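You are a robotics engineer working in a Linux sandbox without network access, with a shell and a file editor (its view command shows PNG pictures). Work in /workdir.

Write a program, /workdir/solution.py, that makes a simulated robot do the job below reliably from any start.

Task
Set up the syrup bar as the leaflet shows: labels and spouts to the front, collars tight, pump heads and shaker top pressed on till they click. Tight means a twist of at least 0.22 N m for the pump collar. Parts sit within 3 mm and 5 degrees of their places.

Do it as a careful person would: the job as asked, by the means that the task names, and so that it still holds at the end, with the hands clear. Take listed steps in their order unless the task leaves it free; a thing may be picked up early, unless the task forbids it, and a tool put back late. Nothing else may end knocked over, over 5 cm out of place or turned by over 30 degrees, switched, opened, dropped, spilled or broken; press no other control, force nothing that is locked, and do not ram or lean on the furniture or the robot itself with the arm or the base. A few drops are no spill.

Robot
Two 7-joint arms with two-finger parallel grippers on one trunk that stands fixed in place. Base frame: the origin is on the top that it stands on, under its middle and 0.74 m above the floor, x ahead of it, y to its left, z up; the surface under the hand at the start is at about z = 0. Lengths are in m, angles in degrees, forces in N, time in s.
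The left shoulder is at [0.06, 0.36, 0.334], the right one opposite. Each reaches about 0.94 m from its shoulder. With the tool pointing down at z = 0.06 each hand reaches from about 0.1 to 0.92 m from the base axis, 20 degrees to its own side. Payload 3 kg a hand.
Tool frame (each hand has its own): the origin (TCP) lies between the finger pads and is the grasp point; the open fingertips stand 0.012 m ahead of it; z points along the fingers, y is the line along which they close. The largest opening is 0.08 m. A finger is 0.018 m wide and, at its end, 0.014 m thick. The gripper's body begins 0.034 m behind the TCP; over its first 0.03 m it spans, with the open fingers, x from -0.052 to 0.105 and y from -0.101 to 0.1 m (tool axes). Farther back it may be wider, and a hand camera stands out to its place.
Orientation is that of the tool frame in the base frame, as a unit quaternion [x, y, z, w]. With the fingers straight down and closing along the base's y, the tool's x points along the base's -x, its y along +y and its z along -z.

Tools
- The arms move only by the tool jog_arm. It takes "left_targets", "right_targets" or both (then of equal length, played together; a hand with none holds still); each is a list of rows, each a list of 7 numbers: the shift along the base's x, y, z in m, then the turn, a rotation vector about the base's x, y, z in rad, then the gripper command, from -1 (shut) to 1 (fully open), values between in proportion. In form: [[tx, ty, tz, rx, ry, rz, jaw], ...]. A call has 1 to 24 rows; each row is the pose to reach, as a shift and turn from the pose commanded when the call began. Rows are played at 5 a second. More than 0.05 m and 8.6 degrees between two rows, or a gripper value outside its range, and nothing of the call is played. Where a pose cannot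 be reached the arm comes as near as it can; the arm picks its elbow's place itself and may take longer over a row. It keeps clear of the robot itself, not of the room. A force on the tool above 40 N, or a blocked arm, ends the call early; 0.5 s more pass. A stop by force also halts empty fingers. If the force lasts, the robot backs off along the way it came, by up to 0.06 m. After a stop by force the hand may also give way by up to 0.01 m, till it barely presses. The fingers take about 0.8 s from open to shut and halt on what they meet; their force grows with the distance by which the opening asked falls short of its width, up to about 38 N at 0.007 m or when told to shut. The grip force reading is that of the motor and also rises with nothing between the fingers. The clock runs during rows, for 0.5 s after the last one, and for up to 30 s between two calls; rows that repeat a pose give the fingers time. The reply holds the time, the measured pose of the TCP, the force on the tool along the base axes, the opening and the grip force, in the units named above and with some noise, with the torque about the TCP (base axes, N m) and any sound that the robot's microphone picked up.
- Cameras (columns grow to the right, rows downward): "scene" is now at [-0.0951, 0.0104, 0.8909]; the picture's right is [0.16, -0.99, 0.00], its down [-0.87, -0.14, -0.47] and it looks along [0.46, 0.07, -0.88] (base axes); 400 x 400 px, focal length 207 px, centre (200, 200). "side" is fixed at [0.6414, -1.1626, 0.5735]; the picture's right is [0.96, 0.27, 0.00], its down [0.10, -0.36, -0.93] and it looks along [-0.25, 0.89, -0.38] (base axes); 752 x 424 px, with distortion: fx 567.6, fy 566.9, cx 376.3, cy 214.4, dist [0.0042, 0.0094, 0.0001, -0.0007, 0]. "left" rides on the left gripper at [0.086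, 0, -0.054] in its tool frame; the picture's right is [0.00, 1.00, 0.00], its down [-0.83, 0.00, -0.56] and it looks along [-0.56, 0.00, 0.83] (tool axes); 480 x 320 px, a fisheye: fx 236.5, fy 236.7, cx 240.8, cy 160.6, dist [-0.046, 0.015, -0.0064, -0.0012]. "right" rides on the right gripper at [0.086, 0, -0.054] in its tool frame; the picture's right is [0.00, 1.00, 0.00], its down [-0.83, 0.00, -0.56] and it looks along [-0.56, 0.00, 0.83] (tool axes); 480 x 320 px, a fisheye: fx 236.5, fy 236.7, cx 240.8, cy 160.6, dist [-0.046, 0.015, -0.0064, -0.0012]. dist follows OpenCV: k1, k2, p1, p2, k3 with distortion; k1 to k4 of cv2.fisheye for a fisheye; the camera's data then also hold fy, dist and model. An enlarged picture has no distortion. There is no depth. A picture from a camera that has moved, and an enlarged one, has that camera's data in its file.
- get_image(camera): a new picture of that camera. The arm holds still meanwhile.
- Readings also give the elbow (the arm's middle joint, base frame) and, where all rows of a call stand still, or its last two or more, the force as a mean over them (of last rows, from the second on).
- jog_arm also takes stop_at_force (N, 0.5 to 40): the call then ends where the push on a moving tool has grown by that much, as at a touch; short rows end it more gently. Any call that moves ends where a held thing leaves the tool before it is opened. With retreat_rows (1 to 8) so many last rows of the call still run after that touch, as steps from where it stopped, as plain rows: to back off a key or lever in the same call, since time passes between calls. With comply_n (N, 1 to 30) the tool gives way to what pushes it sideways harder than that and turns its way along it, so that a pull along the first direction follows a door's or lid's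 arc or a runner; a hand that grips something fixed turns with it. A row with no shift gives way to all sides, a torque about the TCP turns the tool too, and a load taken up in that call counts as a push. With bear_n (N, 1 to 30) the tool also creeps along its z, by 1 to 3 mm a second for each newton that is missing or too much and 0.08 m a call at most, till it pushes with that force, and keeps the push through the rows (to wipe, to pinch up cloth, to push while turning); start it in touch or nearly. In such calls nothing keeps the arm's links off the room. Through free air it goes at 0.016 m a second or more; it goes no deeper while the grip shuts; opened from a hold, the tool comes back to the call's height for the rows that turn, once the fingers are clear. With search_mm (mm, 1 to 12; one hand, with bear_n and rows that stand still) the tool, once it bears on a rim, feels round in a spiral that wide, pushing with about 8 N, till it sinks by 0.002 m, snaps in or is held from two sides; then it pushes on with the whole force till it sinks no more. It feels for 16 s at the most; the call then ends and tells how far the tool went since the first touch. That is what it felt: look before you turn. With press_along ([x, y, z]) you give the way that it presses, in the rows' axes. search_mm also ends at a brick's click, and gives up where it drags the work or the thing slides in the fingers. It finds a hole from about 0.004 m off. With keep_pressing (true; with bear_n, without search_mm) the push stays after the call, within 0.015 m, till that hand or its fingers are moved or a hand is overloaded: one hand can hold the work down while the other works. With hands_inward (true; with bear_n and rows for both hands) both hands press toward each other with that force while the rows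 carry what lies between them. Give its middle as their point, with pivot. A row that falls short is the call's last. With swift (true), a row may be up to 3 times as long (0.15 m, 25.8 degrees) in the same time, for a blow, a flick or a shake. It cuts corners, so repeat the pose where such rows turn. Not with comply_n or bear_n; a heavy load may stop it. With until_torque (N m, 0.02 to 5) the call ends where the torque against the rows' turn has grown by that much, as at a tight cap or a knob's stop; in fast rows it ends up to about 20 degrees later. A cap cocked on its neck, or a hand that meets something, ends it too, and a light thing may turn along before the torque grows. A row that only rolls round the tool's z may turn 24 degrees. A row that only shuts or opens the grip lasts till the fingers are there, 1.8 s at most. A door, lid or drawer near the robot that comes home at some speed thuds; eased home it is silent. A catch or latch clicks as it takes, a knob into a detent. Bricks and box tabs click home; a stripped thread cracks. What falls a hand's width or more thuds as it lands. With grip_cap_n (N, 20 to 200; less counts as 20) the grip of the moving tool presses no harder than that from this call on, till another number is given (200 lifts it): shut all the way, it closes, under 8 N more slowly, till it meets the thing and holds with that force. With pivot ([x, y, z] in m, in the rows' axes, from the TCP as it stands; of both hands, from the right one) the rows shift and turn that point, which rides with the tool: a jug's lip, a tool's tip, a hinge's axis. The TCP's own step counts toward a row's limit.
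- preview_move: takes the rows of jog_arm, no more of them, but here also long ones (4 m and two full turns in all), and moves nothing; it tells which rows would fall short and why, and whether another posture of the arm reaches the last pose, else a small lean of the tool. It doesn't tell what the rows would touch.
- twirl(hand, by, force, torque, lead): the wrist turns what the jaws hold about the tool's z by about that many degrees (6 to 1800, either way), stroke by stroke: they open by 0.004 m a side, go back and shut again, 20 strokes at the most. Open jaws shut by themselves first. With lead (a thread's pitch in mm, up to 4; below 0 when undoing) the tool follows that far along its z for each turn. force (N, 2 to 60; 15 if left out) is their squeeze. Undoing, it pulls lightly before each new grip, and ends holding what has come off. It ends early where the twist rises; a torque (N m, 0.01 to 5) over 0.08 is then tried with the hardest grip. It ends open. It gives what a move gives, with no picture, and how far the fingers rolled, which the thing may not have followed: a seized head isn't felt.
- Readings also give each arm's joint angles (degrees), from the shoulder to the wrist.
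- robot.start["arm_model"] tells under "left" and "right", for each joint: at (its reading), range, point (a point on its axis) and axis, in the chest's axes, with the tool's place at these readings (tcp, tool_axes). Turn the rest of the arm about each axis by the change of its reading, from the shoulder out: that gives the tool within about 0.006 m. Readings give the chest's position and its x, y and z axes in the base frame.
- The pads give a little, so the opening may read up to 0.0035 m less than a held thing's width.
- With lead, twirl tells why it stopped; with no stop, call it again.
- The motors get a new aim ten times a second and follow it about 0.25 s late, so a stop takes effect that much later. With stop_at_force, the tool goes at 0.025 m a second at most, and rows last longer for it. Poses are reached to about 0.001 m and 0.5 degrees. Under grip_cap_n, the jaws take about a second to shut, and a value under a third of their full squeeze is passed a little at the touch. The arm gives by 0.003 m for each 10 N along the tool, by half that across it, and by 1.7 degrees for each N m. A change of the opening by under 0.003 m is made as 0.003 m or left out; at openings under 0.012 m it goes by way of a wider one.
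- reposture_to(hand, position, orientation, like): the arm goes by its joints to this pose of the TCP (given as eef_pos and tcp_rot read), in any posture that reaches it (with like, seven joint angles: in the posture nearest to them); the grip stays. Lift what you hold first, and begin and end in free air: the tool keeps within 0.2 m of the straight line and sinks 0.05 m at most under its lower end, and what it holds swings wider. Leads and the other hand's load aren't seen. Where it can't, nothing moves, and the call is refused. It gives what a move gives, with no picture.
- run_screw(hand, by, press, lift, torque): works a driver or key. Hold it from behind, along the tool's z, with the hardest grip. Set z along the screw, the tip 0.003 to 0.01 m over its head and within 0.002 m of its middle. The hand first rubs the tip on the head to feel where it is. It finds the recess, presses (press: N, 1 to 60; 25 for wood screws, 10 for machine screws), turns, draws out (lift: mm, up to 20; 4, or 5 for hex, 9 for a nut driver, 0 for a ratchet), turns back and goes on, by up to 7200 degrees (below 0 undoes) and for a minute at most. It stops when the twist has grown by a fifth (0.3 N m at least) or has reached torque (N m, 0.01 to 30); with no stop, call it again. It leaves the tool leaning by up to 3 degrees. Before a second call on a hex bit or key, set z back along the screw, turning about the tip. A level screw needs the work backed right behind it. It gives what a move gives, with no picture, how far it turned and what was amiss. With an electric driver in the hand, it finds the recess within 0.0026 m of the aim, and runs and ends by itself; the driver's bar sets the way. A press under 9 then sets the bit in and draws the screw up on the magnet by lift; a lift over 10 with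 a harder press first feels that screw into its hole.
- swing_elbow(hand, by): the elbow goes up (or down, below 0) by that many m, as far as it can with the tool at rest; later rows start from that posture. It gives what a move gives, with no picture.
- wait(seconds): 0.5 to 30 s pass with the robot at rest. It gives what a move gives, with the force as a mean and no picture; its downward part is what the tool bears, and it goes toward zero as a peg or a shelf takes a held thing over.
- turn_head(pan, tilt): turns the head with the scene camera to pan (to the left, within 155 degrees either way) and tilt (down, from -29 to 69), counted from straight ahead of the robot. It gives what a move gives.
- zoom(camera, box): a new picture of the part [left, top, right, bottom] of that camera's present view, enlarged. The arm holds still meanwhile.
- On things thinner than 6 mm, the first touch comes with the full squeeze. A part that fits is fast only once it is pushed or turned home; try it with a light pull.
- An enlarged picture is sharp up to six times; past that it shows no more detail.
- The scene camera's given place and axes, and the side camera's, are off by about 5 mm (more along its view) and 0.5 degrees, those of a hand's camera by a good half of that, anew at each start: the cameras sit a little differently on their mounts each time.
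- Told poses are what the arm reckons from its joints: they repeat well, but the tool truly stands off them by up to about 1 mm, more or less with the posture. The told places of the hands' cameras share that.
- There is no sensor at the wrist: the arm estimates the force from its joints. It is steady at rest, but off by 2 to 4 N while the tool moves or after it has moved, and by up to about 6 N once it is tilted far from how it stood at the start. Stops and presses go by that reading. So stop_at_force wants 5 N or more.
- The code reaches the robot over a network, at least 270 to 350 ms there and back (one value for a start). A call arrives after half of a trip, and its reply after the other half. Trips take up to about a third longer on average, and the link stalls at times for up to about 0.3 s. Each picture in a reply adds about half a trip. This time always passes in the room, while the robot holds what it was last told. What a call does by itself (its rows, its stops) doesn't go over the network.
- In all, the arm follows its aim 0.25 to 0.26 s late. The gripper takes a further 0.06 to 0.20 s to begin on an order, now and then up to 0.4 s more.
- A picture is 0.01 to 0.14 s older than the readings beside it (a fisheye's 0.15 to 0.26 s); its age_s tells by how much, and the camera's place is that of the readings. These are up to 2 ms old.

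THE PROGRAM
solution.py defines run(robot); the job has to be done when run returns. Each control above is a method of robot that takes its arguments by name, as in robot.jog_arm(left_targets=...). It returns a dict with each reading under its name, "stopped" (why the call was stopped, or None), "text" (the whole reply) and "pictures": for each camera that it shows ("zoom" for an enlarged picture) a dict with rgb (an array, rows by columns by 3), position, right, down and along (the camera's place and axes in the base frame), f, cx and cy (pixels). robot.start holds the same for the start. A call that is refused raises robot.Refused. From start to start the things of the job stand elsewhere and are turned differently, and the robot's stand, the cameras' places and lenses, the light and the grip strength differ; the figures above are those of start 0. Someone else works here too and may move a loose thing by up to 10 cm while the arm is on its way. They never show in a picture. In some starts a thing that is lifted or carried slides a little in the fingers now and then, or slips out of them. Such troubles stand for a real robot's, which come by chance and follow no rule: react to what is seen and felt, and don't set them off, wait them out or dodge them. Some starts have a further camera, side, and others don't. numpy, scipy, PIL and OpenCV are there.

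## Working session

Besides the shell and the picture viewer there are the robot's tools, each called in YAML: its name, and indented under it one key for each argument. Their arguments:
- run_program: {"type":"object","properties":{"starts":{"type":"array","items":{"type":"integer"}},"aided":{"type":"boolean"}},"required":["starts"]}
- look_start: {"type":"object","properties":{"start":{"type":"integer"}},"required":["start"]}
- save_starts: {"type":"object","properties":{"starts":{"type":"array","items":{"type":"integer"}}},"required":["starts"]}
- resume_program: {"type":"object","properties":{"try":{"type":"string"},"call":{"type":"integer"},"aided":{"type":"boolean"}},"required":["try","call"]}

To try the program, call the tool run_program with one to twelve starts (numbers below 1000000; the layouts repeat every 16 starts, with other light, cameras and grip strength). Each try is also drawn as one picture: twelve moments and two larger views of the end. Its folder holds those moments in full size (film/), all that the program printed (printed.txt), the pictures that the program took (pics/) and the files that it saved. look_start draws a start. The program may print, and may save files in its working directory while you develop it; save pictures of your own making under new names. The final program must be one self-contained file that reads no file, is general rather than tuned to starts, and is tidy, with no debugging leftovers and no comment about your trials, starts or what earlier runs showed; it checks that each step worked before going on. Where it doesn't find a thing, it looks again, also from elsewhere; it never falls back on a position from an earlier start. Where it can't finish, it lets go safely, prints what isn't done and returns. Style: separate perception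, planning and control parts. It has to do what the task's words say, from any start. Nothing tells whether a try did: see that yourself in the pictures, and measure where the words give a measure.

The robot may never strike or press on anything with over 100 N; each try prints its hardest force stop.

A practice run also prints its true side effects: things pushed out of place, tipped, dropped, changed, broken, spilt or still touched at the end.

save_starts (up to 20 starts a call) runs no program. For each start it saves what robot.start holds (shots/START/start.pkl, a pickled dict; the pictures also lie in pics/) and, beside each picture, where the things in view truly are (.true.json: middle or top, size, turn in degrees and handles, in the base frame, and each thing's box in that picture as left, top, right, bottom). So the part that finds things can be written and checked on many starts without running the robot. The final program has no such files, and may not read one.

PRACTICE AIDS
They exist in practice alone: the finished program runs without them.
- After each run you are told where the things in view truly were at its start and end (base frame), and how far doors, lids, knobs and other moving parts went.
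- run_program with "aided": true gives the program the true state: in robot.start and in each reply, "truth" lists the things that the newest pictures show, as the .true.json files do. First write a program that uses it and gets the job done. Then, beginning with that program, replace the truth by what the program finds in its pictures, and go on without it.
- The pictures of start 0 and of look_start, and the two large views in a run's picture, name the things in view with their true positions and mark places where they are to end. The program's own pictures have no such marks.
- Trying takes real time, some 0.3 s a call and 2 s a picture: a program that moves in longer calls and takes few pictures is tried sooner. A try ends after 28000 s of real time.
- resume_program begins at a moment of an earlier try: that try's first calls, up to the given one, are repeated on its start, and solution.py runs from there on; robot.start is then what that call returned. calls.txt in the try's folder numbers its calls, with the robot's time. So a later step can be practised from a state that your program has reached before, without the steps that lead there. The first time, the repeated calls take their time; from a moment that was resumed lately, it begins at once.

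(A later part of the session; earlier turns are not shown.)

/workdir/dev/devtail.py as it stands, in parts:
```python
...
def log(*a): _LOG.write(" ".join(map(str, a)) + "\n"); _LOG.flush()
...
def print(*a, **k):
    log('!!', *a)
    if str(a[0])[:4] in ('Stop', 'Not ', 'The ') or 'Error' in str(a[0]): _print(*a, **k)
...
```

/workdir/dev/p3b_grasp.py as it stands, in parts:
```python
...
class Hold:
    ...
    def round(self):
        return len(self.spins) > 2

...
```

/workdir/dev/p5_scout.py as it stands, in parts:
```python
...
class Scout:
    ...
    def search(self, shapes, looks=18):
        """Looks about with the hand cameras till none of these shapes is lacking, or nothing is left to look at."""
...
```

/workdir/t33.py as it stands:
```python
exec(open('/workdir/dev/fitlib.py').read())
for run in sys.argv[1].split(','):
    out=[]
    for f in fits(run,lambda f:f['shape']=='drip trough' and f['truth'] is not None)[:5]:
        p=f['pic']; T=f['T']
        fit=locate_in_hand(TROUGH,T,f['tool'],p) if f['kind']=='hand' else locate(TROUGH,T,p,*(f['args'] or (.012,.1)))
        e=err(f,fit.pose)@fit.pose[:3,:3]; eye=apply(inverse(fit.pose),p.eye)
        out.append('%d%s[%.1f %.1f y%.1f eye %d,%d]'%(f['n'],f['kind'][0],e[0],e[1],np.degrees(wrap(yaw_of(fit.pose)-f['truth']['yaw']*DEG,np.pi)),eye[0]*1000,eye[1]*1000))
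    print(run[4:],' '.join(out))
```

View /workdir/v/a.png

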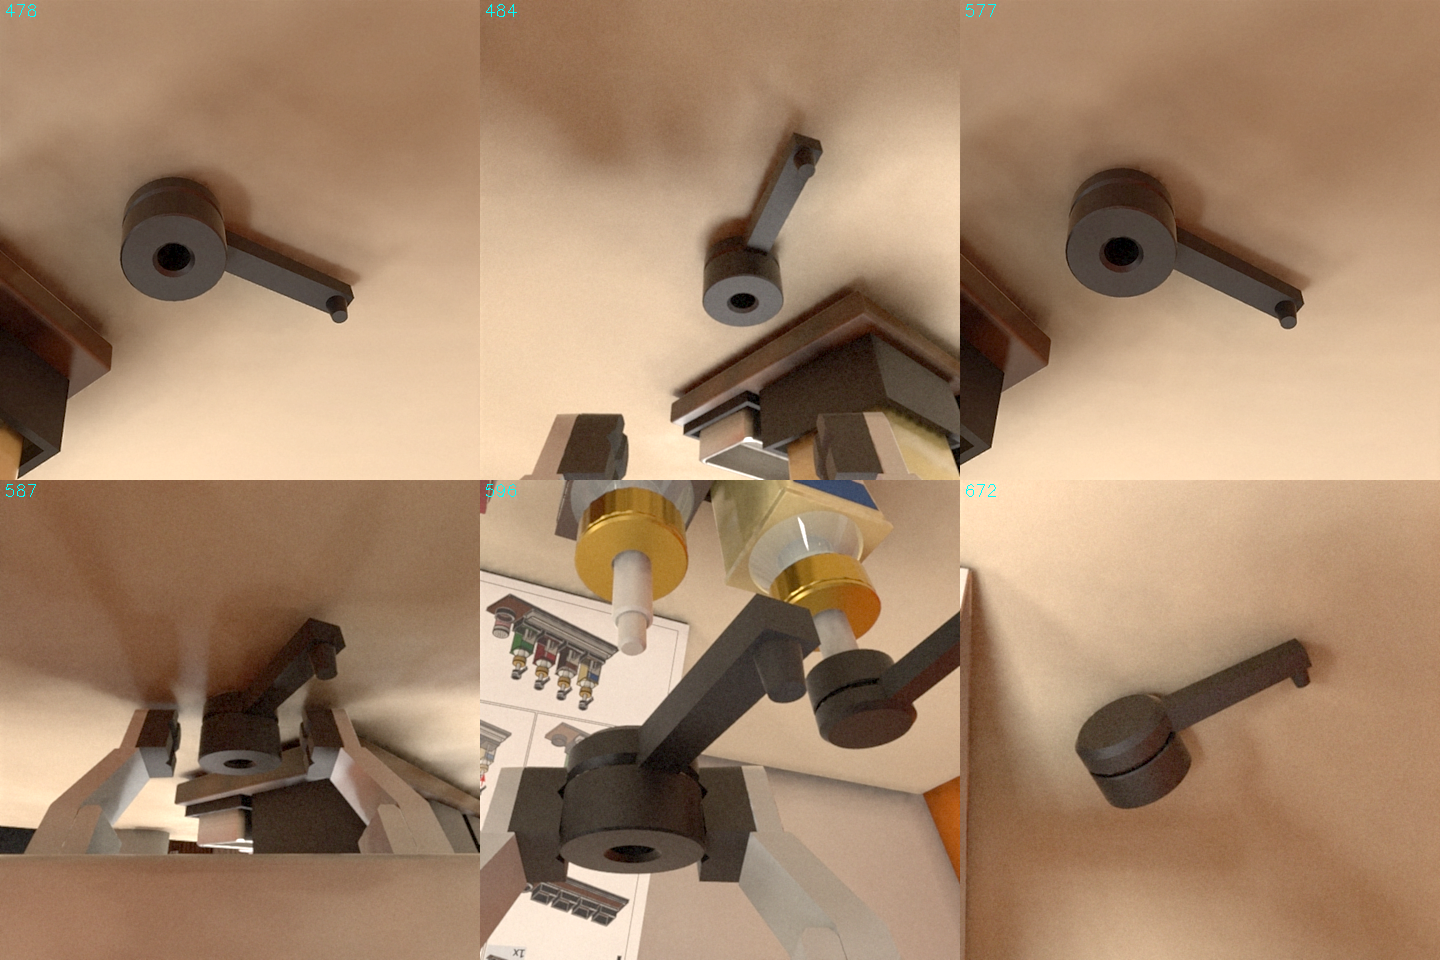

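```bash
cd /workdir && for r in 105; do for n in $(grep -n 'did not get through' runs/032_start$r/log.txt | cut -d: -f1); do sed -n "$((n-7)),$((n+2))p" runs/032_start$r/log.txt | sed -E "s/'//g; s/, / /g; s/ +/ /g" | cut -c1-260; echo; done; done; n=$(grep -n 'does not go in' runs/032_start100/log.txt | cut -d: -f1); sed -n "$((n-16)),$((n+22))p" runs/032_start100/log.txt | grep -v 'zoom {' | sed -E "s/'//g; s/, / /g; s/ +/ /g; s/ T \[[^]]*\]//; s/ q \[[^]]*\]//" | cut -c1-220
```

```text
#63 reposture_to r t 144.9 p [0.5337 0.2004 0.4827] F [2.3 -0.9 -0.3] T [0.2 0.03 0.16] w 0.08 0.1 q [8.8 31.6 53.6 71.7 -11.1 68.0 -36.0] dq 1 
#64 reposture_to r t 146.8 p [0.2137 0.3327 0.1926] F [2.9 -0.8 0.0] T [0.25 0.18 -0.06] w 0.08 0.0 q [19.5 63.2 69.6 95.2 -42.8 49.2 -47.1] dq 2 
#65 jog_arm r d=[0. 0. 0.] j=0.25 n=1 t 148.2 p [0.2136 0.333 0.1928] F [2.6 -0.4 0.0] T [0.2 0.24 0.0] w 0.0499 0.1 
#66 zoom {camera: right box: [174 7 301 197]}
 #66 measure cake batter flask 0.56 212 moved [-3.5 -3.7 0.1] 2.1 ERR [-1.6 1.2 -0.4] yaw 1.2 tilt 0.0/0
#67 jog_arm r d=[-10.1 2.6 -17.8] r2.1 j=0.25 n=2 t 150.1 p [0.2038 0.3359 0.1748] F [1.6 -2.2 -1.3] T [0.39 0.15 0.07] w 0.0499 0.1 
#68 jog_arm {stop_at_force: 10} r d=[-18.2 13.6 -44.6] j=0.25 n=3 t 152.5 p [0.1906 0.3449 0.1439] F [2.2 -0.6 -0.7] T [0.15 0.21 0.06] w 0.0499 0.1 right hand out of reach approached as far as the arm can: row 3 (row 3: the arm would meet the robots body; sho
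!! cake batter flask: the hand did not get through
#69 jog_arm r d=[ 20.2 -14.7 49.2] j=0.25 n=3 t 154.1 p [0.2113 0.3304 0.1927] F [2.5 -1.8 -0.8] T [0.39 0.18 -0.12] w 0.0499 0.1 
#70 reposture_to r t 160.0 p [0.2165 0.3454 0.193] F [3.0 -1.6 -0.5] T [0.27 0.1 -0.33] w 0.0499 0.0 q [28.9 70.2 71.3 75.1 -38.2 72.7 -82.0] dq 0 

 #102 measure chocolate flask 0.68 210 moved [ 0. -0.9 0. ] 0.2 ERR [-1.3 1.1 -0.5] yaw -0.3 tilt 0.1/0
#103 jog_arm r d=[ 0. -0.9 -20. ] j=0.25 n=2 t 207.3 p [0.5064 0.2018 0.1782] F [0.7 -0.7 0.0] T [0.08 0.06 0.07] w 0.0498 0.0 
#104 jog_arm {stop_at_force: 10} r d=[ 0. 0. -50.] j=0.25 n=3 t 210.1 p [0.506 0.202 0.1282] F [0.9 -0.2 -1.1] T [-0.11 0.03 0.05] w 0.0498 0.1 
#105 zoom {camera: right box: [166 82 309 290]}
 #105 measure chocolate flask 0.67 211 moved [-0.2 0.2 0.1] 0.0 ERR [-1.5 1.3 -0.4] yaw -0.3 tilt 0.1/0
#106 jog_arm r d=[0. 0. 0.] j=-1.00 n=1 t 212.7 p [0.5061 0.202 0.1283] F [1.5 0.8 -1.4] T [-0.09 0.05 0.07] w 0.0279 33.5 
#107 jog_arm r d=[ 0. 0. 60.] j=-1.00 n=5 t 214.6 p [0.5053 0.2022 0.1884] F [1.1 -1.1 -1.5] T [0.16 0.01 -0.05] w 0.0 25.1 stopped in row 5 (right hand): the held thing left the tool; the commanded pose is now the measured one
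!! chocolate flask: the hand did not get through
#108 jog_arm r d=[ 0.4 -0.2 -0.4] j=-1.00 n=1 t 215.6 p [0.5053 0.2023 0.1881] F [1.0 -1.1 -1.6] T [0.15 0.01 -0.04] w 0.0 24.7 
#109 reposture_to r t 218.2 p [0.5468 0.1308 0.2139] F [-0.6 -1.0 -1.2] T [0.13 0.03 0.11] w 0.0 24.8 q [39.8 31.8 6.6 91.3 -3.9 57.1 -72.5] dq 2 

 #69 measure stand 0.59 274 moved [ 0.2 -0.3 0.3] -0.2 ERR [ 0.4 -0.5 0.4] yaw -0.0 tilt 0.0/0
#70 jog_arm r d=[ 0.6 -0.2 -0.2] j=-1.00 n=1 t 160.8 p [0.384 -0.0205 0.0707] F [-0.2 -1.0 -0.9] w 0.0026 33.1 
#71 jog_arm {stop_at_force: 8} r d=[ 0. 0. -25.] j=-1.00 n=2 t 162.7 p [0.384 -0.0205 0.046] F [0.3 -0.3 -1.4] w 0.0026 32.5 
 #72 in hand 0.65 172 [ 0.2 -0.1 -2.4] [ 0.1 -0.8 0.2] ERR [ 0.9 -0.3 2.6] yaw -0.2 tilt 0.8/0 | before ERR [ 0.9 -0.2 0.1] yaw 0.0 tilt 0.2/0
 #72 measure stand 0.67 282 moved [0.1 0.4 0.4] 0.2 ERR [ 0.5 -0.1 0.4] yaw 0.2 tilt 0.0/0
#73 jog_arm r d=[-0.1 0.4 -2.5] r0.9 j=-1.00 n=1 t 165.2 p [0.3842 -0.0208 0.0434] F [1.2 1.1 -0.5] w 0.0026 33.2 
#74 jog_arm {stop_at_force: 8} r d=[ 0. 0. -1.] j=-1.00 n=1 t 166.3 p [0.3841 -0.0208 0.0426] F [1.2 0.7 -0.1] w 0.0026 32.9 
#75 jog_arm r d=[ 0.1 0.3 -0.1] j=-1.00 n=1 t 167.3 p [0.3839 -0.0196 0.0421] F [0.9 0.4 0.3] w 0.0026 32.8 
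#76 jog_arm r d=[ 0.2 -0.4 0.2] j=-1.00 n=1 t 168.4 p [0.384 -0.0196 0.0422] F [0.7 0.5 0.3] w 0.0026 33.0 
#77 jog_arm r d=[ 0.1 -0.4 0.1] j=-1.00 n=1 t 169.4 p [0.3845 -0.0207 0.0425] F [1.7 1.5 -0.5] w 0.0026 32.9 
#78 jog_arm r d=[-0.2 0.3 -0. ] j=-1.00 n=1 t 170.4 p [0.3845 -0.0208 0.0424] F [1.6 1.3 -0.3] w 0.0026 33.0 
#79 jog_arm r d=[-0.2 0.3 0. ] j=-1.00 n=1 t 171.5 p [0.3845 -0.0208 0.0424] F [1.7 1.4 -0.3] w 0.0026 32.4 
#80 jog_arm {stop_at_force: 7} r d=[ 0. 0. -16.2] j=-1.00 n=9 t 173.7 p [0.3846 -0.0201 0.0359] F [0.1 -0.4 0.1] w 0.0026 33.3 stopped in row 7 (right hand): the force on the tool changed by as much as was asked; the com
#81 jog_arm {stop_at_force: 11} r d=[ 0. 0. -12.1] j=-1.00 n=7 t 175.3 p [0.3848 -0.0201 0.0359] F [-1.0 0.3 1.8] w 0.0026 33.0 stopped in row 4 (right hand): the force on the tool changed by as much as was asked; the co
#82 jog_arm {bear_n: 12 search_mm: 4 press_along: [0 0 -1]} r d=[0. 0. 0.] j=-1.00 n=3 t 181.7 p [0.3841 -0.0222 0.0363] F [0.3 0.5 0.2] w 0.0026 32.7 the right tool went since the first touch: [-0.0006 -0.0022 0.0001] |
!! drip trough: the drip trough does not go in
#83 jog_arm r d=[ 0.1 2. 32.1] j=-1.00 n=2 t 183.1 p [0.3839 -0.0202 0.0678] F [0.8 0.6 -0.8] w 0.0026 33.2 
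!! drip trough: there is no way to get there
#84 reposture_to r t 186.4 p [0.3861 -0.0116 0.1782] F [2.1 -0.6 -0.3] w 0.0026 32.9 dq 2 
#85 reposture_to r t 189.6 p [0.3034 0.002 0.1171] F [0.3 0.9 -0.9] w 0.0026 32.9 dq 0 
#86 reposture_to r t 190.9 p [0.3149 -0.0184 0.0769] F [0.9 1.4 -2.5] w 0.0026 32.7 dq 0 
 #87 in hand 0.58 170 [-0. 1.4 0.1] [-0.1 0. 0.1] ERR [0.4 0.4 2.4] yaw -0.1 tilt 0.1/0 | before ERR [-1. 0.5 2.5] yaw -0.0 tilt 0.0/0
#88 jog_arm r d=[-1.4 0.1 0.1] j=-1.00 n=1 t 193.2 p [0.314 -0.0184 0.0779] F [0.3 -0.5 -1.0] w 0.0026 33.0 
 #89 TRUTH new place drip trough [0.295 -0.018 0.019] 88.0 1
#89 jog_arm {stop_at_force: 8} r d=[ 0. 0. -48.] j=-1.00 n=3 t 195.9 p [0.3134 -0.0181 0.0298] F [0.5 0.2 -1.2] w 0.0026 33.3 
#90 jog_arm {stop_at_force: 7} r d=[ 0. 0. -19.5] j=-1.00 n=10 t 198.2 p [0.3136 -0.018 0.0201] F [0.9 0.3 -0.5] w 0.0026 33.4 stopped in row 7 (right hand): the force on the tool changed by as much as was asked; the com
#91 jog_arm r d=[0. 0. 0.] j=-0.55 n=1 t 199.4 p [0.3137 -0.0182 0.02] F [-0.2 0.0 0.4] w 0.0175 0.0 
#92 jog_arm r d=[-0. -0.6 70. ] j=-0.55 n=4 t 201.1 p [0.314 -0.0189 0.0901] F [-0.3 0.6 -0.6] w 0.0175 0.0 
#93 reposture_to r t 209.9 p [0.341 -0.0356 0.1648] F [0.1 0.6 0.3] w 0.0175 0.1 dq 13 
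 #94 measure drip trough 0.61 331 moved [-0.6 -2.1 0. ] -0.1 ERR [ 0.5 -1.3 0. ] yaw -0.3 tilt 0.0/0
#95 reposture_to r t 214.0 p [0.2769 -0.0163 0.0902] F [1.0 0.4 -0.8] w 0.0175 0.1 dq 2 
#96 jog_arm r d=[0. 0. 0.] j=-0.55 n=1 t 215.0 p [0.277 -0.0165 0.0902] F [0.9 0.3 -0.7] w 0.0175 0.1 
 #97 measure drip trough 0.52 245 moved [ 0.2 -0. 0.1] 0.2 ERR [ 0.7 -1.4 0.1] yaw -0.2 tilt 0.0/0
#98 jog_arm r d=[ -0.4 -2.2 -20. ] j=-0.55 n=2 t 217.2 p [0.2761 -0.0185 0.0706] F [-0.8 1.3 -0.5] w 0.0175 0.1 
#99 jog_arm {stop_at_force: 10} r d=[ 0. 0. -50.] j=-0.55 n=3 t 220.0 p [0.2765 -0.0184 0.0203] F [2.2 0.0 0.3] w 0.0175 0.1 
```

```bash
cd /workdir && cat dev/p4_move.py
```

```text
# ======================================================================================================
# Control, part 1: moves and pictures
# ======================================================================================================

GIVE = 0.0006


class Refusal(Trouble):
    """The robot would not make a move, and stands as it stood."""


class Body:
    """The arms and grippers, with their latest readings, the poses and openings last asked of them, and what was heard."""

    def __init__(self, robot):
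        self.robot, self.readings = robot, robot.start
        self.arms = {hand: Arm(hand, robot.start["arm_model"][hand]) for hand in HANDS}
        self.jaws = {hand: 0.08 for hand in HANDS}
        self.aims = {hand: self.tool(hand) for hand in HANDS}
        self.sounds = []

    def call(self, name, **arguments):
        try:
            reply = getattr(self.robot, name)(**arguments)
        except self.robot.Refused as refusal:
            raise Refusal(f"{name} was refused: {refusal}") from None
        if "left_eef_pos" in reply:
            self.readings = reply
        self.sounds += [line for line in reply["text"].splitlines() if line.startswith("heard")]
        return reply

    def tool(self, hand):
        return pose(self.readings[hand + "_eef_pos"], Rotation.from_quat(self.readings[hand + "_tcp_rot"]).as_matrix())

    def posture(self, hand):
        return self.arms[hand].from_readings(self.readings[hand + "_joint angles"])

    def is_at(self, hand, posture):
        return (np.abs(self.posture(hand) - posture).max() < 15 * DEG
                and np.abs(self.tool(hand) - self.arms[hand].tool(posture)).max() < 0.02)

    def width(self, hand):
        return self.readings[hand + "_width"]

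    def jog(self, hand, steps, **options):
        """Plays rows of shifts and turns, with the jaws as they were last told."""
        rows = [[*map(float, step), self.jaws[hand] / 0.04 - 1] for step in steps]
        reply = self.call("jog_arm", **{hand + "_targets": rows}, **options)
        aim, last = self.aims[hand], np.array(rows[-1])
        aim = pose(aim[:3, 3] + last[:3], Rotation.from_rotvec(last[3:6]).as_matrix() @ aim[:3, :3])
        strayed = reply["stopped"] or "bear_n" in options or np.linalg.norm(aim[:3, 3] - self.tool(hand)[:3, 3]) > 0.003
        self.aims[hand] = self.tool(hand) if strayed else aim
        return reply

    def move(self, hand, T, stride=0.02, **options):
        """Goes straight to T in rows no longer than `stride`. Returns whether it got there unhindered."""
        aim = self.aims[hand]
        change = np.r_[T[:3, 3] - aim[:3, 3], rotation_between(aim, T)]
        count = min(24, int(max(np.linalg.norm(change[:3]) / stride, np.linalg.norm(change[3:]) / (7.7 * DEG))) + 1)
        reply = self.jog(hand, np.arange(1, count + 1)[:, None] / count * change, **options)
        return not reply["stopped"] and np.linalg.norm(T[:3, 3] - self.tool(hand)[:3, 3]) < 0.008

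    def glide(self, hand, T, stride=0.02, **options):
        """Goes straight to T through what ought to be free air."""
        if not self.move(hand, T, stride, **options):
            raise Trouble("the hand did not get through")

    def settle(self, hand, T, tolerance=0.0004, angle=0.5 * DEG):
        """Corrects what is left between the tool and T. The joints stick a little, so it goes by halves."""
        for _ in range(5):
            here = self.tool(hand)
            error = np.r_[T[:3, 3] - here[:3, 3], rotation_between(here, T)]
            if np.linalg.norm(error[:3] * [1, 1, 0.4]) < tolerance and np.linalg.norm(error[3:]) < angle:
                return
            self.jog(hand, [0.6 * error])

    def push_down(self, hand, travel, force):
        """Goes down slowly by `travel` and by what the arm then gives, or till it presses with the force."""
        self.move(hand, raised(self.aims[hand], -travel - 0.003 - GIVE * force), 0.002, stop_at_force=force)

    def feel_for_hole(self, hand, force=12):
        self.jog(hand, np.zeros((3, 6)), bear_n=force, search_mm=4, press_along=[0, 0, -1])

    def twirl(self, hand, **arguments):
        reply = self.call("twirl", hand=hand, **arguments)
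        self.aims[hand], self.jaws[hand] = self.tool(hand), self.width(hand)
        return reply

    def heard(self, *sounds):
        return any(sound in line for line in self.sounds for sound in sounds)

    def grip(self, hand, opening):
        self.jaws[hand] = opening
        self.jog(hand, np.zeros((1, 6)))

    def reposture(self, hand, q):
        """Moves the joints straight to the posture. Returns whether the robot made that move."""
        arm, T = self.arms[hand], self.arms[hand].tool(q)
        for _ in range(3):
            with suppress(Refusal):
                reply = self.call("reposture_to", hand=hand, position=T[:3, 3].tolist(), like=arm.to_readings(q).tolist(),
                                  orientation=Rotation.from_matrix(T[:3, :3]).as_quat().tolist())
                self.aims[hand] = self.tool(hand) if reply["stopped"] else T
                if reply["stopped"]:
                    raise Trouble(f"the arm stopped on its way: {reply['stopped']}")
                return True
        return False

    def hand_shadow(self, hand):
        """Solids that stand for a hand's palm and fingers in the view of its own camera."""
        solids, inner = [box(span(0, 0.02), span(0, 0.1), (-0.1, -0.034))], self.width(hand) / 2
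        for side in (-1, 1):
            solids += [box(span(0, 0.0095), sorted((side * inner, side * (inner + 0.016))), (-0.009, 0.012)),
                       box(span(0, 0.0115), sorted((side * (inner + 0.002), side * (inner + 0.027))), (-0.04, -0.009))]
        return moved(solids, self.tool(hand))

    def shadow(self, camera):
        """Solids that stand for the parts of the robot that may be in a camera's view."""
        arms = [solid for hand in HANDS for solid in arm_shadow(self.arms[hand], self.posture(hand), 5 if hand == camera else 8)]
        return HEAD_POST[:2] + arms + (self.hand_shadow(camera) if camera in HANDS else [])


class Cameras:
    """Takes pictures, with what is known of the cameras' mounts and of what stands in their view."""

    def __init__(self, body, room):
        self.body, self.room = body, room
        self.mounts = {camera: np.eye(4) for camera in (*HANDS, "scene")}
        self.lenses = {camera: Picture(body.readings["pictures"][camera], camera) for camera in self.mounts}

    def picture(self, data, camera, without=()):
        return Picture(data, camera, self.mounts[camera], self.body.shadow(camera) + self.room.blockers(without))

    def zoom(self, camera, low, high):
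        return self.body.call("zoom", camera=camera, box=[int(v) for v in (*low, *high)])["pictures"]["zoom"]

    def overview(self):
        """The whole table in one picture, put together from enlarged tiles of the scene camera's view."""
        lens = self.lenses["scene"]
        side, middle = int(min(0.47 * lens.focal[0], lens.size[0] / 4)), lens.size // 2
        tiles = [[self.zoom("scene", middle + side * np.array([i, j]), middle + side * np.array([i + 1, j + 1]))
                  for i in range(-2, 2)] for j in (-1, 0)]
        rgb = np.vstack([np.hstack([tile["rgb"] for tile in row]) for row in tiles])
        return self.picture({**tiles[0][0], "rgb": rgb}, "scene")

    def closeup(self, hand, points, margin, without=()):
        """An enlarged picture from a hand's camera that shows the points and a margin round them."""
        lens = self.lenses[hand]
        lens.pose = self.body.tool(hand) @ CAMERA_ON_TOOL @ self.mounts[hand]
        uv = lens.project(points)
        pixels = margin * lens.focal[0] / np.linalg.norm(points - lens.eye, axis=1, keepdims=True)
        low, high = (np.clip(corner, (70, 5), lens.size - (70, 5)) for corner in ((uv - pixels).min(0), (uv + pixels).max(0)))
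        spare = np.maximum(60 - (high - low), 0) / 2
        return self.picture(self.zoom(hand, np.maximum(low - spare, 0), np.minimum(high + spare, lens.size)), hand, without)
```

```bash
cd /workdir && python3 - <<'E'
import glob,re
for f in sorted(glob.glob('runs/0[12]*/log.txt')+glob.glob('runs/032*/log.txt')):
    L=open(f).read().split('\n')
    site=''
    for i,l in enumerate(L):
        if l.startswith('== '): site=l
        if 'held thing left' in l and l.startswith('#') or 'slipped from' in l:
            t=re.search(r' t ([0-9.]+) p (\[[^]]*\])',l)
            g=None
            for j in range(i,0,-1):
                if 'd=[0. 0. 0.] j=-1.00 n=1' in L[j] and re.search(r' t ([0-9.]+) p',L[j]): g=re.search(r' t ([0-9.]+) p (\[[^]]*\])',L[j]); break
            print(f.split('/')[1],site,l[:18],t and g and round(float(t[1])-float(g[1]),1),g and g[2],'->',t and t[2])
E
ls -d runs/0[12]* runs/032* | wc -l; grep -l 'The syrup bar is set up' runs/*/log.txt | wc -l
```

```text
027_start101 == cake batter flask #74 jog_arm  l d=[ 1.7 [0.4373, 0.2437, 0.1284] -> [0.4369, 0.244, 0.1879]
027_start101 == pump of the chocolate flask #211 jog_arm  r d= 2.6 [0.4685, -0.4046, 0.1373] -> [0.468, -0.4042, 0.2661]
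027_start105 == sprinkle shaker #524 reposture_to  5.0 [0.3769, 0.419, 0.0451] -> [0.4799, 0.3373, 0.1857]
028_start115 == drip trough #53 jog_arm  l d=[ 1.6 [0.2587, -0.1123, 0.0197] -> [0.2586, -0.1121, 0.0697]
029_start98 == raspberry flask #211 reposture_to  4.4 [0.4569, 0.5555, 0.1283] -> [0.4933, 0.4738, 0.2322]
029_start98 == head of the chocolate flask #494 reposture_to  3.1 [0.3448, -0.1129, 0.0141] -> [0.3554, -0.1119, 0.1215]
032_start101 == head of the chocolate flask #460 reposture_to  4.3 [0.2345, 0.2956, 0.0168] -> [0.2918, 0.2542, 0.1729]
032_start101 == head of the chocolate flask #668 reposture_to  3.5 [0.4609, 0.2718, 0.0138] -> [0.5087, 0.147, 0.2234]
032_start105 == chocolate flask #107 jog_arm  r d= 1.9 [0.5061, 0.202, 0.1283] -> [0.5053, 0.2022, 0.1884]
032_start98 == shaker top #524 reposture_to  4.8 [0.2549, -0.0044, 0.0162] -> [0.3357, -0.0148, 0.2254]
85
28
```

```bash
cd /workdir && cp -r dev dev_bak8 && cat dev/t33.py && cat dev/p2a_fit.py
```

```text
# reachability of fallen parts near their own places, with and without the neighbours
exec(open('/workdir/dev/offjob.py').read())
import glob
rng=np.random.default_rng(1)
runs=sorted(glob.glob('/workdir/runs/029_*'))
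for kind in [COLLAR,TOP,HEAD,SHAKER,PUMP,FLASKS[0]][int(sys.argv[1])::2]:
    shape=FALLEN[kind][0]; out=[]
    for run in runs*2:
        job=restore(min(glob.glob(f'{run}/cp_*.pkl'),key=lambda p:int(p.split('_')[-1][:-4])))
        room,pl=job.room,job.planner
        order=[TROUGH,*FLASKS,PUMP,COLLAR,HEAD,SHAKER,TOP]
        thing=room.all(kind)[rng.integers(len(room.all(kind)))]; c=thing.pose[:2,3].copy(); thing.carrier=None
        room.things=[t for t in room.things if t.shape not in order[:order.index(kind)]]
        for _ in range(500):
            T=upright(*(c+rng.normal(0,.04+.03*(kind in (PUMP,FLASKS[0])),2)),0,rng.uniform(-np.pi,np.pi))
            if distances(room.bulk([thing])+[cylinder(.1,(0,.3),*a.base[:2,3]) for a in job.body.arms.values()],apply(T,shape.points)).min()>0: break
        thing.shape,thing.pose,thing.fell=shape,T,True
        holds=[HOLDS[shape]]+MAKESHIFTS.get(shape,[]); r=min(apart(T,a.base) for a in job.body.arms.values())
        if pl.within_reach(thing,holds): out.append('ok'); continue
        room.things=[t for t in room.things if t is thing or t.shape not in HOLDS]
        if pl.within_reach(thing,holds): out.append('way'); continue
        room.things=[thing]
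        out.append(('FIX' if pl.within_reach(thing,holds) else 'NO')+f'{r:.2f}')
    print(key(shape),' '.join(out),flush=True)


# ======================================================================================================
# Perception, part 1: pictures, and poses measured from the edges in them
# ======================================================================================================

CAMERA_ON_TOOL = pose((0.086, 0, -0.054), np.array([[0, -0.8272, -0.5619], [1, 0, 0], [0, -0.5619, 0.8272]]))
RESTING = np.array([0.02, 0.02, 0.0002, 0.001, 0.001, 0.5])
UNCALIBRATED = np.array([0.02, 0.02, 0.004, 0.005, 0.005, 0.5])
HELD_FIRM = np.array([0.001, 0.001, 0.0004, 0.005, 0.002, 0.03])
SLID = np.array([0.002, 0.001, 0.003, 0.005, 0.003, 0.05])
SWUNG = np.array([0.002, 0.001, 0.003, 0.01, 0.06, 0.1])


def twist(values):
    return pose(values[:3], Rotation.from_rotvec(values[3:]).as_matrix())


def sample(image, uv):
    flat = np.asarray(uv, np.float32).reshape(-1, 2)
    padded = np.resize(flat, (max(1, -(-len(flat) // 1024)), 1024, 2))
    values = cv2.remap(image, padded, None, cv2.INTER_LINEAR, borderMode=cv2.BORDER_REPLICATE)
    return values.reshape((-1,) + image.shape[2:])[:len(flat)].reshape(np.shape(uv)[:-1] + image.shape[2:])


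def hidden(points, eye, solids, slack=0.0003):
    """Which points have one of the solids between them and the eye."""
    result = np.zeros(len(points), bool)
    if not len(solids):
        return result
    centres = np.array([solid.frame[:3, 3] for solid in solids]) - eye
    sizes = np.linalg.norm([np.add(solid.half, (solid.radius, 0, 0)) for solid in solids], axis=1)
    grazed = (centres ** 2).sum(1)[:, None] - (centres @ unit(points - eye).T) ** 2 < sizes[:, None] ** 2
    for k in np.flatnonzero(grazed.any(1)):
        solid, back, chosen = solids[k], inverse(solids[k].frame), grazed[k] & ~result
        start = apply(back, points[chosen])
        ray = apply(back, eye) - start + 1e-9
        half = np.array(solid.half) + [solid.radius, solid.radius, 0] - slack
        a, b = (-half - start) / ray, (half - start) / ray
        enter, leave = np.minimum(a, b).max(1), np.maximum(a, b).min(1)
        if solid.radius:
            square = (ray[:, :2] ** 2).sum(1)
            middle = -(start[:, :2] * ray[:, :2]).sum(1) / square
            reach = middle ** 2 - ((start[:, :2] ** 2).sum(1) - half[0] ** 2) / square
            enter = np.maximum(enter, middle - np.sqrt(np.maximum(reach, 0)))
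            leave = np.minimum(leave, middle + np.sqrt(np.maximum(reach, 0)))
        result[chosen] = np.maximum(enter, 0) < np.minimum(leave, 1)
    return result


@dataclass
class Tones:
    """The smoothed logarithm of a picture's colours, with the size of its slope's noise."""
    image: np.ndarray
    noise: float
    blur: float

    @cached_property
    def edges(self):
        """For each pixel, twice the direction across an edge, as a vector that is as long as the edge is clear."""
        gx, gy = (cv2.Sobel(self.image, cv2.CV_32F, *order, scale=1 / 8) for order in ((1, 0), (0, 1)))
        xx, yy, xy = (np.einsum("ijk,ijk->ij", a, b) for a, b in ((gx, gx), (gy, gy), (gx, gy)))
        window = 2 * int(self.blur + 0.5) + 1
        scale = cv2.dilate(xx + yy, np.ones((window, window))) + (2.5 * self.noise) ** 2
        return np.dstack([(xx - yy) / scale, 2 * xy / scale]).astype(np.float32)


class Picture:
    """A picture with its camera. `mount` corrects the told pose; `blockers` are solids that may hide things."""

    def __init__(self, data, camera, mount=np.eye(4), blockers=()):
        self.rgb, self.camera, self.blockers = data["rgb"], camera, list(blockers)
        axes = Rotation.from_matrix(np.column_stack([data["right"], data["down"], data["along"]])).as_matrix()
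        self.told = pose(data["position"], axes)
        self.pose = self.told @ mount
        self.focal = np.array([data["f"], data.get("fy", data["f"])])
        self.centre = np.array([data["cx"], data["cy"]]) - (0.5 if camera == "scene" else 0.0)
        self.fisheye = data["dist"] if data.get("model") == "fisheye" else None
        self.size = np.array(self.rgb.shape[1::-1])
        self.logarithm = np.log(self.rgb + np.float32(0.15 * np.percentile(self.rgb[::4, ::4], 75) + 2))
        self._tones = {}

    @property
    def eye(self):
        return self.pose[:3, 3]

    def project(self, points):
        local = (points - self.eye) @ self.pose[:3, :3]
        if self.fisheye is None:
            return local[..., :2] / np.maximum(local[..., 2:], 1e-4) * self.focal + self.centre
        radius = np.linalg.norm(local[..., :2], axis=-1, keepdims=True) + 1e-12
        angle = np.minimum(np.arctan2(radius, local[..., 2:]), 1.4)
        bent = angle * np.polyval(np.r_[self.fisheye[::-1], 1], angle ** 2)
        return local[..., :2] / radius * bent * self.focal + self.centre

    def shows(self, uv, border=3):
        u, v = np.moveaxis(uv, -1, 0)
        inside = (u > border) & (v > border) & (u < self.size[0] - 1 - border) & (v < self.size[1] - 1 - border)
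        return inside if self.fisheye is None else inside & (np.linalg.norm(uv - self.centre, axis=-1) < 0.48 * self.size[0])

    def grain(self, point):
        """The size of a pixel at this point."""
        return np.linalg.norm(point - self.eye) / self.focal[0]

    def tones(self, blur):
        blur = 2 ** (round(2 * np.log2(max(blur, 0.7))) / 2)
        if blur not in self._tones:
            image = cv2.GaussianBlur(self.logarithm, (0, 0), blur)
            noise = np.median(np.linalg.norm(np.diff(image[::5], axis=1), axis=-1)) + 0.004 / blur
            self._tones[blur] = Tones(image, noise, blur)
        return self._tones[blur]


class Outline:
    """The edge points of a shape at pose T that a picture shows, or with `whole` all that face its camera."""

    def __init__(self, shape, T, picture, whole=False):
        eye = apply(inverse(T), picture.eye)
        rows = np.vstack(shape.edges(eye))
        keep = ~hidden(rows[:, :3], eye, shape.opaque) & (np.abs((unit(rows[:, :3] - eye) * rows[:, 3:]).sum(1)) < 0.96)
        if not whole:
            points = apply(T, rows[keep, :3])
            keep[keep] = picture.shows(picture.project(points)) & ~hidden(points, picture.eye, picture.blockers)
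        self.picture, self.index, self.local = picture, np.flatnonzero(keep), rows[keep]
        self.place(T)

    def place(self, T):
        self.points = apply(T, self.local[:, :3])
        self.uv = self.picture.project(self.points)
        self.along = unit(self.picture.project(self.points + 1e-5 * self.local[:, 3:] @ T[:3, :3].T) - self.uv)
        self.across = self.along[:, ::-1] * [1, -1]

    def match(self, reach):
        """For each point: how far off the likeliest edge within `reach` lies, how sure that is, and
        the direction in space in which that distance is counted."""
        picture = self.picture
        slopes = np.stack([((picture.project(self.points + 1e-5 * axis) - self.uv) * self.across).sum(1) / 1e-5
                           for axis in np.eye(3)], 1)
        scale = np.linalg.norm(slopes, axis=1)
        pixels = max(reach * np.median(scale), 1.3)
        blur = max(pixels / 5, 0.8)
        tones = picture.tones(blur)
        steps = np.arange(-pixels - 1.5 * blur, pixels + 1.6 * blur, blur / 2)
        steps -= steps.mean()
        strip = (self.uv[:, None, None] + steps[:, None, None] * self.across[:, None, None]
                 + blur * np.array([-3, -1, 1, 3])[:, None] * self.along[:, None, None])
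        slope = np.gradient(sample(tones.image, strip), blur / 2, axis=1)
        strength = np.linalg.norm(slope.mean(2), axis=-1)
        ragged = slope.var(2).sum(-1)[:, 1:-1]
        before, here, after = strength[:, :-2], strength[:, 1:-1], strength[:, 2:]
        offsets = steps[1:-1] + blur / 4 * np.clip((after - before) / np.maximum(2 * here - before - after, 1e-9), -1, 1)
        clear = np.where((here > before) & (here >= after), here ** 2 / (here ** 2 + (1.5 * tones.noise) ** 2 + 2 * ragged), 0)
        merit = clear * (here / strength.max(1, keepdims=True).clip(1e-9)) ** 0.7 * np.exp(-(offsets / pixels) ** 2)
        best = (np.arange(len(merit)), merit.argmax(1))
        sure = clear[best] * np.clip(1 - (offsets[best] / pixels) ** 2, 0, 1) ** 2
        return offsets[best] / scale, sure, slopes / scale[:, None]


@dataclass
class Fit:
    """A pose with its evidence: the shape's edge points that are in view, the directions across which they were
    looked for in the picture, and how surely each was found there."""
    pose: np.ndarray
    local: np.ndarray = field(default_factory=lambda: np.zeros((0, 3)))
    across: np.ndarray = field(default_factory=lambda: np.zeros((0, 3)))
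    sure: np.ndarray = field(default_factory=lambda: np.zeros(0))

    @property
    def support(self):
        return self.sure.sum() / (len(self.sure) + 4)

    def support_against(self, rival):
        """The support from those edges alone that the rival has elsewhere."""
        gaps = ((apply(rival.pose, self.local) - apply(self.pose, self.local)) * self.across).sum(1)
        weights = np.clip(np.abs(gaps) / 0.001 - 0.3, 0, 1)
        return weights @ self.sure / (weights.sum() + 10)

    def lead_over(self, rival):
        return self.support_against(rival) - rival.support_against(self)


def levers(points, directions, frame):
    """How a distance along each direction grows with a twist of the points in `frame`."""
    return np.hstack([directions @ frame[:3, :3], np.cross(points - frame[:3, 3], directions) @ frame[:3, :3]])


def refine(shape, T, picture, freedom=RESTING, reach=0.002, axes=None):
    """Draws the shape's edges onto those in the picture. `freedom` is how far the pose is likely to be
    from T, as shifts and turns in the frame `axes`."""
    axes = T if axes is None else axes
    fit, state = Fit(T), np.zeros(6)
    finest = max(0.0004, 1.3 * picture.grain(T[:3, 3]))
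    for window in np.r_[np.geomspace(max(reach, finest), finest, 6), finest, finest]:
        outline = Outline(shape, fit.pose, picture)
        if len(outline.points) < 6:
            break
        offsets, sure, directions = outline.match(window)
        J = levers(outline.points, directions, shifted(axes, axes[:3, :3] @ state[:3]))
        weight = sure * min(1, 100 / len(sure)) / (0.6 * window) ** 2
        state = state + np.linalg.solve(np.diag(freedom ** -2.0) + J.T @ (J * weight[:, None]), J.T @ (weight * offsets) - state / freedom ** 2)
        fit = Fit(axes @ twist(state) @ inverse(axes) @ T, outline.local[:, :3], directions, sure)
    return fit


def search(shape, guesses, shifts, picture, step, keep=3):
    """The poses among all guesses, each moved by all shifts, whose edges lie best on the picture's."""
    edges = picture.tones(0.7 * step / picture.grain(guesses[0][:3, 3])).edges
    scores = np.zeros((len(guesses), len(shifts)))
    for k, T in enumerate(guesses):
        outline = Outline(shape, T, picture)
        every = len(outline.points) // 120 + 1
        points, (nx, ny) = outline.points[::every], outline.across[::every].T
        uv = picture.project(points + shifts[:, None])
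        seen = picture.shows(uv)
        agreement = np.einsum("spk,kp->sp", sample(edges, uv), [nx * nx - ny * ny, 2 * nx * ny])
        scores[k] = (agreement * seen).sum(1) / (seen.sum(1) + 10)
    found = []
    for _ in range(keep):
        k, i = np.unravel_index(scores.argmax(), scores.shape)
        found.append(shifted(guesses[k], shifts[i]))
        near = [j for j, T in enumerate(guesses) if np.linalg.norm(rotation_between(T, guesses[k])) < 15 * DEG]
        scores[np.ix_(near, np.linalg.norm(shifts - shifts[i], axis=1) < 2.5 * step)] = -1
    return found


def grid_of(step, *spans):
    """Shifts within an ellipse whose half axes are the given vectors."""
    counts = [max(1, int(round(np.linalg.norm(v) / step))) for v in spans]
    t = np.stack(np.meshgrid(*[np.linspace(-1, 1, 2 * n + 1) for n in counts]), -1).reshape(-1, len(spans))
    return t[np.linalg.norm(t, axis=1) < 1.1] @ np.array(spans)


def locate(shape, T, picture, radius, swing=0.0, freedom=RESTING):
    """The best fit of an upright shape within `radius` of T (one number, or one each along its x and y), and turned
    by up to `swing` from it."""
    radii = np.broadcast_to(radius, 2)
    step = max(radii.min() / 14, 0.0007, 0.8 * picture.grain(T[:3, 3]))
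    swing = min(swing, shape.symmetry / 2)
    count = int(np.ceil(swing * shape.radius / (2 * step)))
    guesses = [T @ upright(0, 0, 0, yaw) for yaw in np.linspace(-swing, swing, 2 * count + 1) * (count > 0)]
    if freedom[2] > 0.002:
        guesses = [shifted(G, depth * picture.pose[:3, 2]) for G in guesses for depth in freedom[2] * np.linspace(-2, 2, 7)]
    starts = search(shape, guesses, grid_of(step, *(T[:3, :2] * radii).T), picture, step)
    return max((refine(shape, start, picture, freedom, 2 * step) for start in starts), key=lambda fit: fit.support)


def in_line_with(T, before):
    """The pose T, shifted along its x to where it was before. A view along the trough does not tell that shift well."""
    return T @ pose(((inverse(T) @ before)[0, 3], 0, 0))


def locate_trough(T, picture, radius, swing):
    """The long edges outweigh the ends, so these get a search of their own where the view is from the side."""
    fit = locate(TROUGH, T, picture, radius, swing)
    if abs(picture.pose[:3, 0] @ T[:3, 0]) > 0.7:
        return locate(TROUGH, fit.pose, picture, (1.5 * radius, 0.003))
    return replace(fit, pose=in_line_with(fit.pose, T))


def locate_head(T, picture, radius, swing):
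    """The round body outweighs the spout, so that gets a search of its own all round."""
    fit = locate(HEAD, T, picture, radius, swing)
    turned = locate(HEAD, fit.pose, picture, 0.0007, np.pi)
    return turned if turned.lead_over(fit) > 0.2 else fit


def locate_in_hand(shape, T, tool, picture, jolted):
    """The fit of a shape that was held at T. It may have rolled between the pads, and where that fits clearly better,
    it is taken to have slid down between them or, if it was `jolted`, to have swung."""
    rolls = {HEAD: 18, **{flask: 9 for flask in FLASKS}}.get(shape, 0)
    rolled = [T @ upright(0, 0, 0, yaw * DEG) for yaw in range(-rolls, rolls + 1, 2)]
    starts = [T] + search(shape, rolled, grid_of(0.0007, 0.0014 * tool[:3, 0], 0.0014 * tool[:3, 1]), picture, 0.0007, 1)
    firm = max((refine(shape, start, picture, HELD_FIRM, 0.0012, tool) for start in starts), key=lambda fit: fit.support)
    count = int(np.linalg.norm(T[:3, 3] - tool[:3, 3]) / 0.015 + shape.radius / 0.02) + 1
    pitches = np.linspace(-9, 9, 2 * count + 1) * DEG if jolted else [0.0]
    guesses = [tool @ pose(rotation=turn("y", pitch)) @ inverse(tool) @ G for pitch in pitches for G in [firm.pose] + rolled[::2] * (rolls > 0)]
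    down = unit(np.cross(np.cross(UP, tool[:3, 1]), tool[:3, 1]))
    shifts = grid_of(0.0008, 0.003 * np.cross(down, tool[:3, 1]), 0.013 * down) + 0.007 * down
    starts = [firm.pose] + search(shape, guesses, shifts, picture, 0.0008, 5)
    fits = [refine(shape, start, picture, SWUNG if jolted else SLID, 0.0015, tool) for start in starts]
    slid = max(fits, key=lambda fit: fit.support)
    fit = slid if slid.lead_over(firm) > 0.2 and slid.support > firm.support + 0.04 else firm
    return replace(fit, pose=in_line_with(fit.pose, T)) if shape is TROUGH else fit


def calibrate(shape, pictures, seen_at, known=None):
    """Fits a resting shape's pose, unless it is `known`, together with the error of the camera's mount, starting
    from where each picture by itself shows it. Returns the pose and the mount."""
    spread = np.r_[RESTING if known is None else [0.0003] * 6, [0.003] * 3, [0.006] * 3]
    state = np.zeros(12)
    T = upright(*seen_at[0][:2, 3], 0, yaw_of(seen_at[0])) if known is None else known
    in_camera = [inverse(picture.pose) @ seen for picture, seen in zip(pictures, seen_at)]
    for round_, window in enumerate((0.001, 0.001, 0.001, 0.001, 0.001, 0.0008, 0.0008)):
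        normal, pull = np.diag(spread ** -2.0), -state / spread ** 2
        for picture, seen in zip(pictures, in_camera):
            picture.pose = picture.told @ twist(state[6:])
            joint = T @ twist(state[:6])
            outline = Outline(shape, picture.pose @ seen if round_ < 4 else joint, picture)
            offsets, sure, directions = outline.match(window)
            offsets = offsets + ((outline.points - apply(joint, outline.local[:, :3])) * directions).sum(1)
            J = np.hstack([levers(outline.points, directions, joint), -levers(outline.points, directions, picture.pose)])
            weight = sure * min(1, 30 / len(sure)) / 0.0007 ** 2 / (1 + (round_ > 1) * (offsets / 0.001) ** 2)
            normal, pull = normal + J.T @ (J * weight[:, None]), pull + J.T @ (weight * offsets)
        state = state + np.linalg.solve(normal, pull)
    return T @ twist(state[:6]), twist(state[6:])
```

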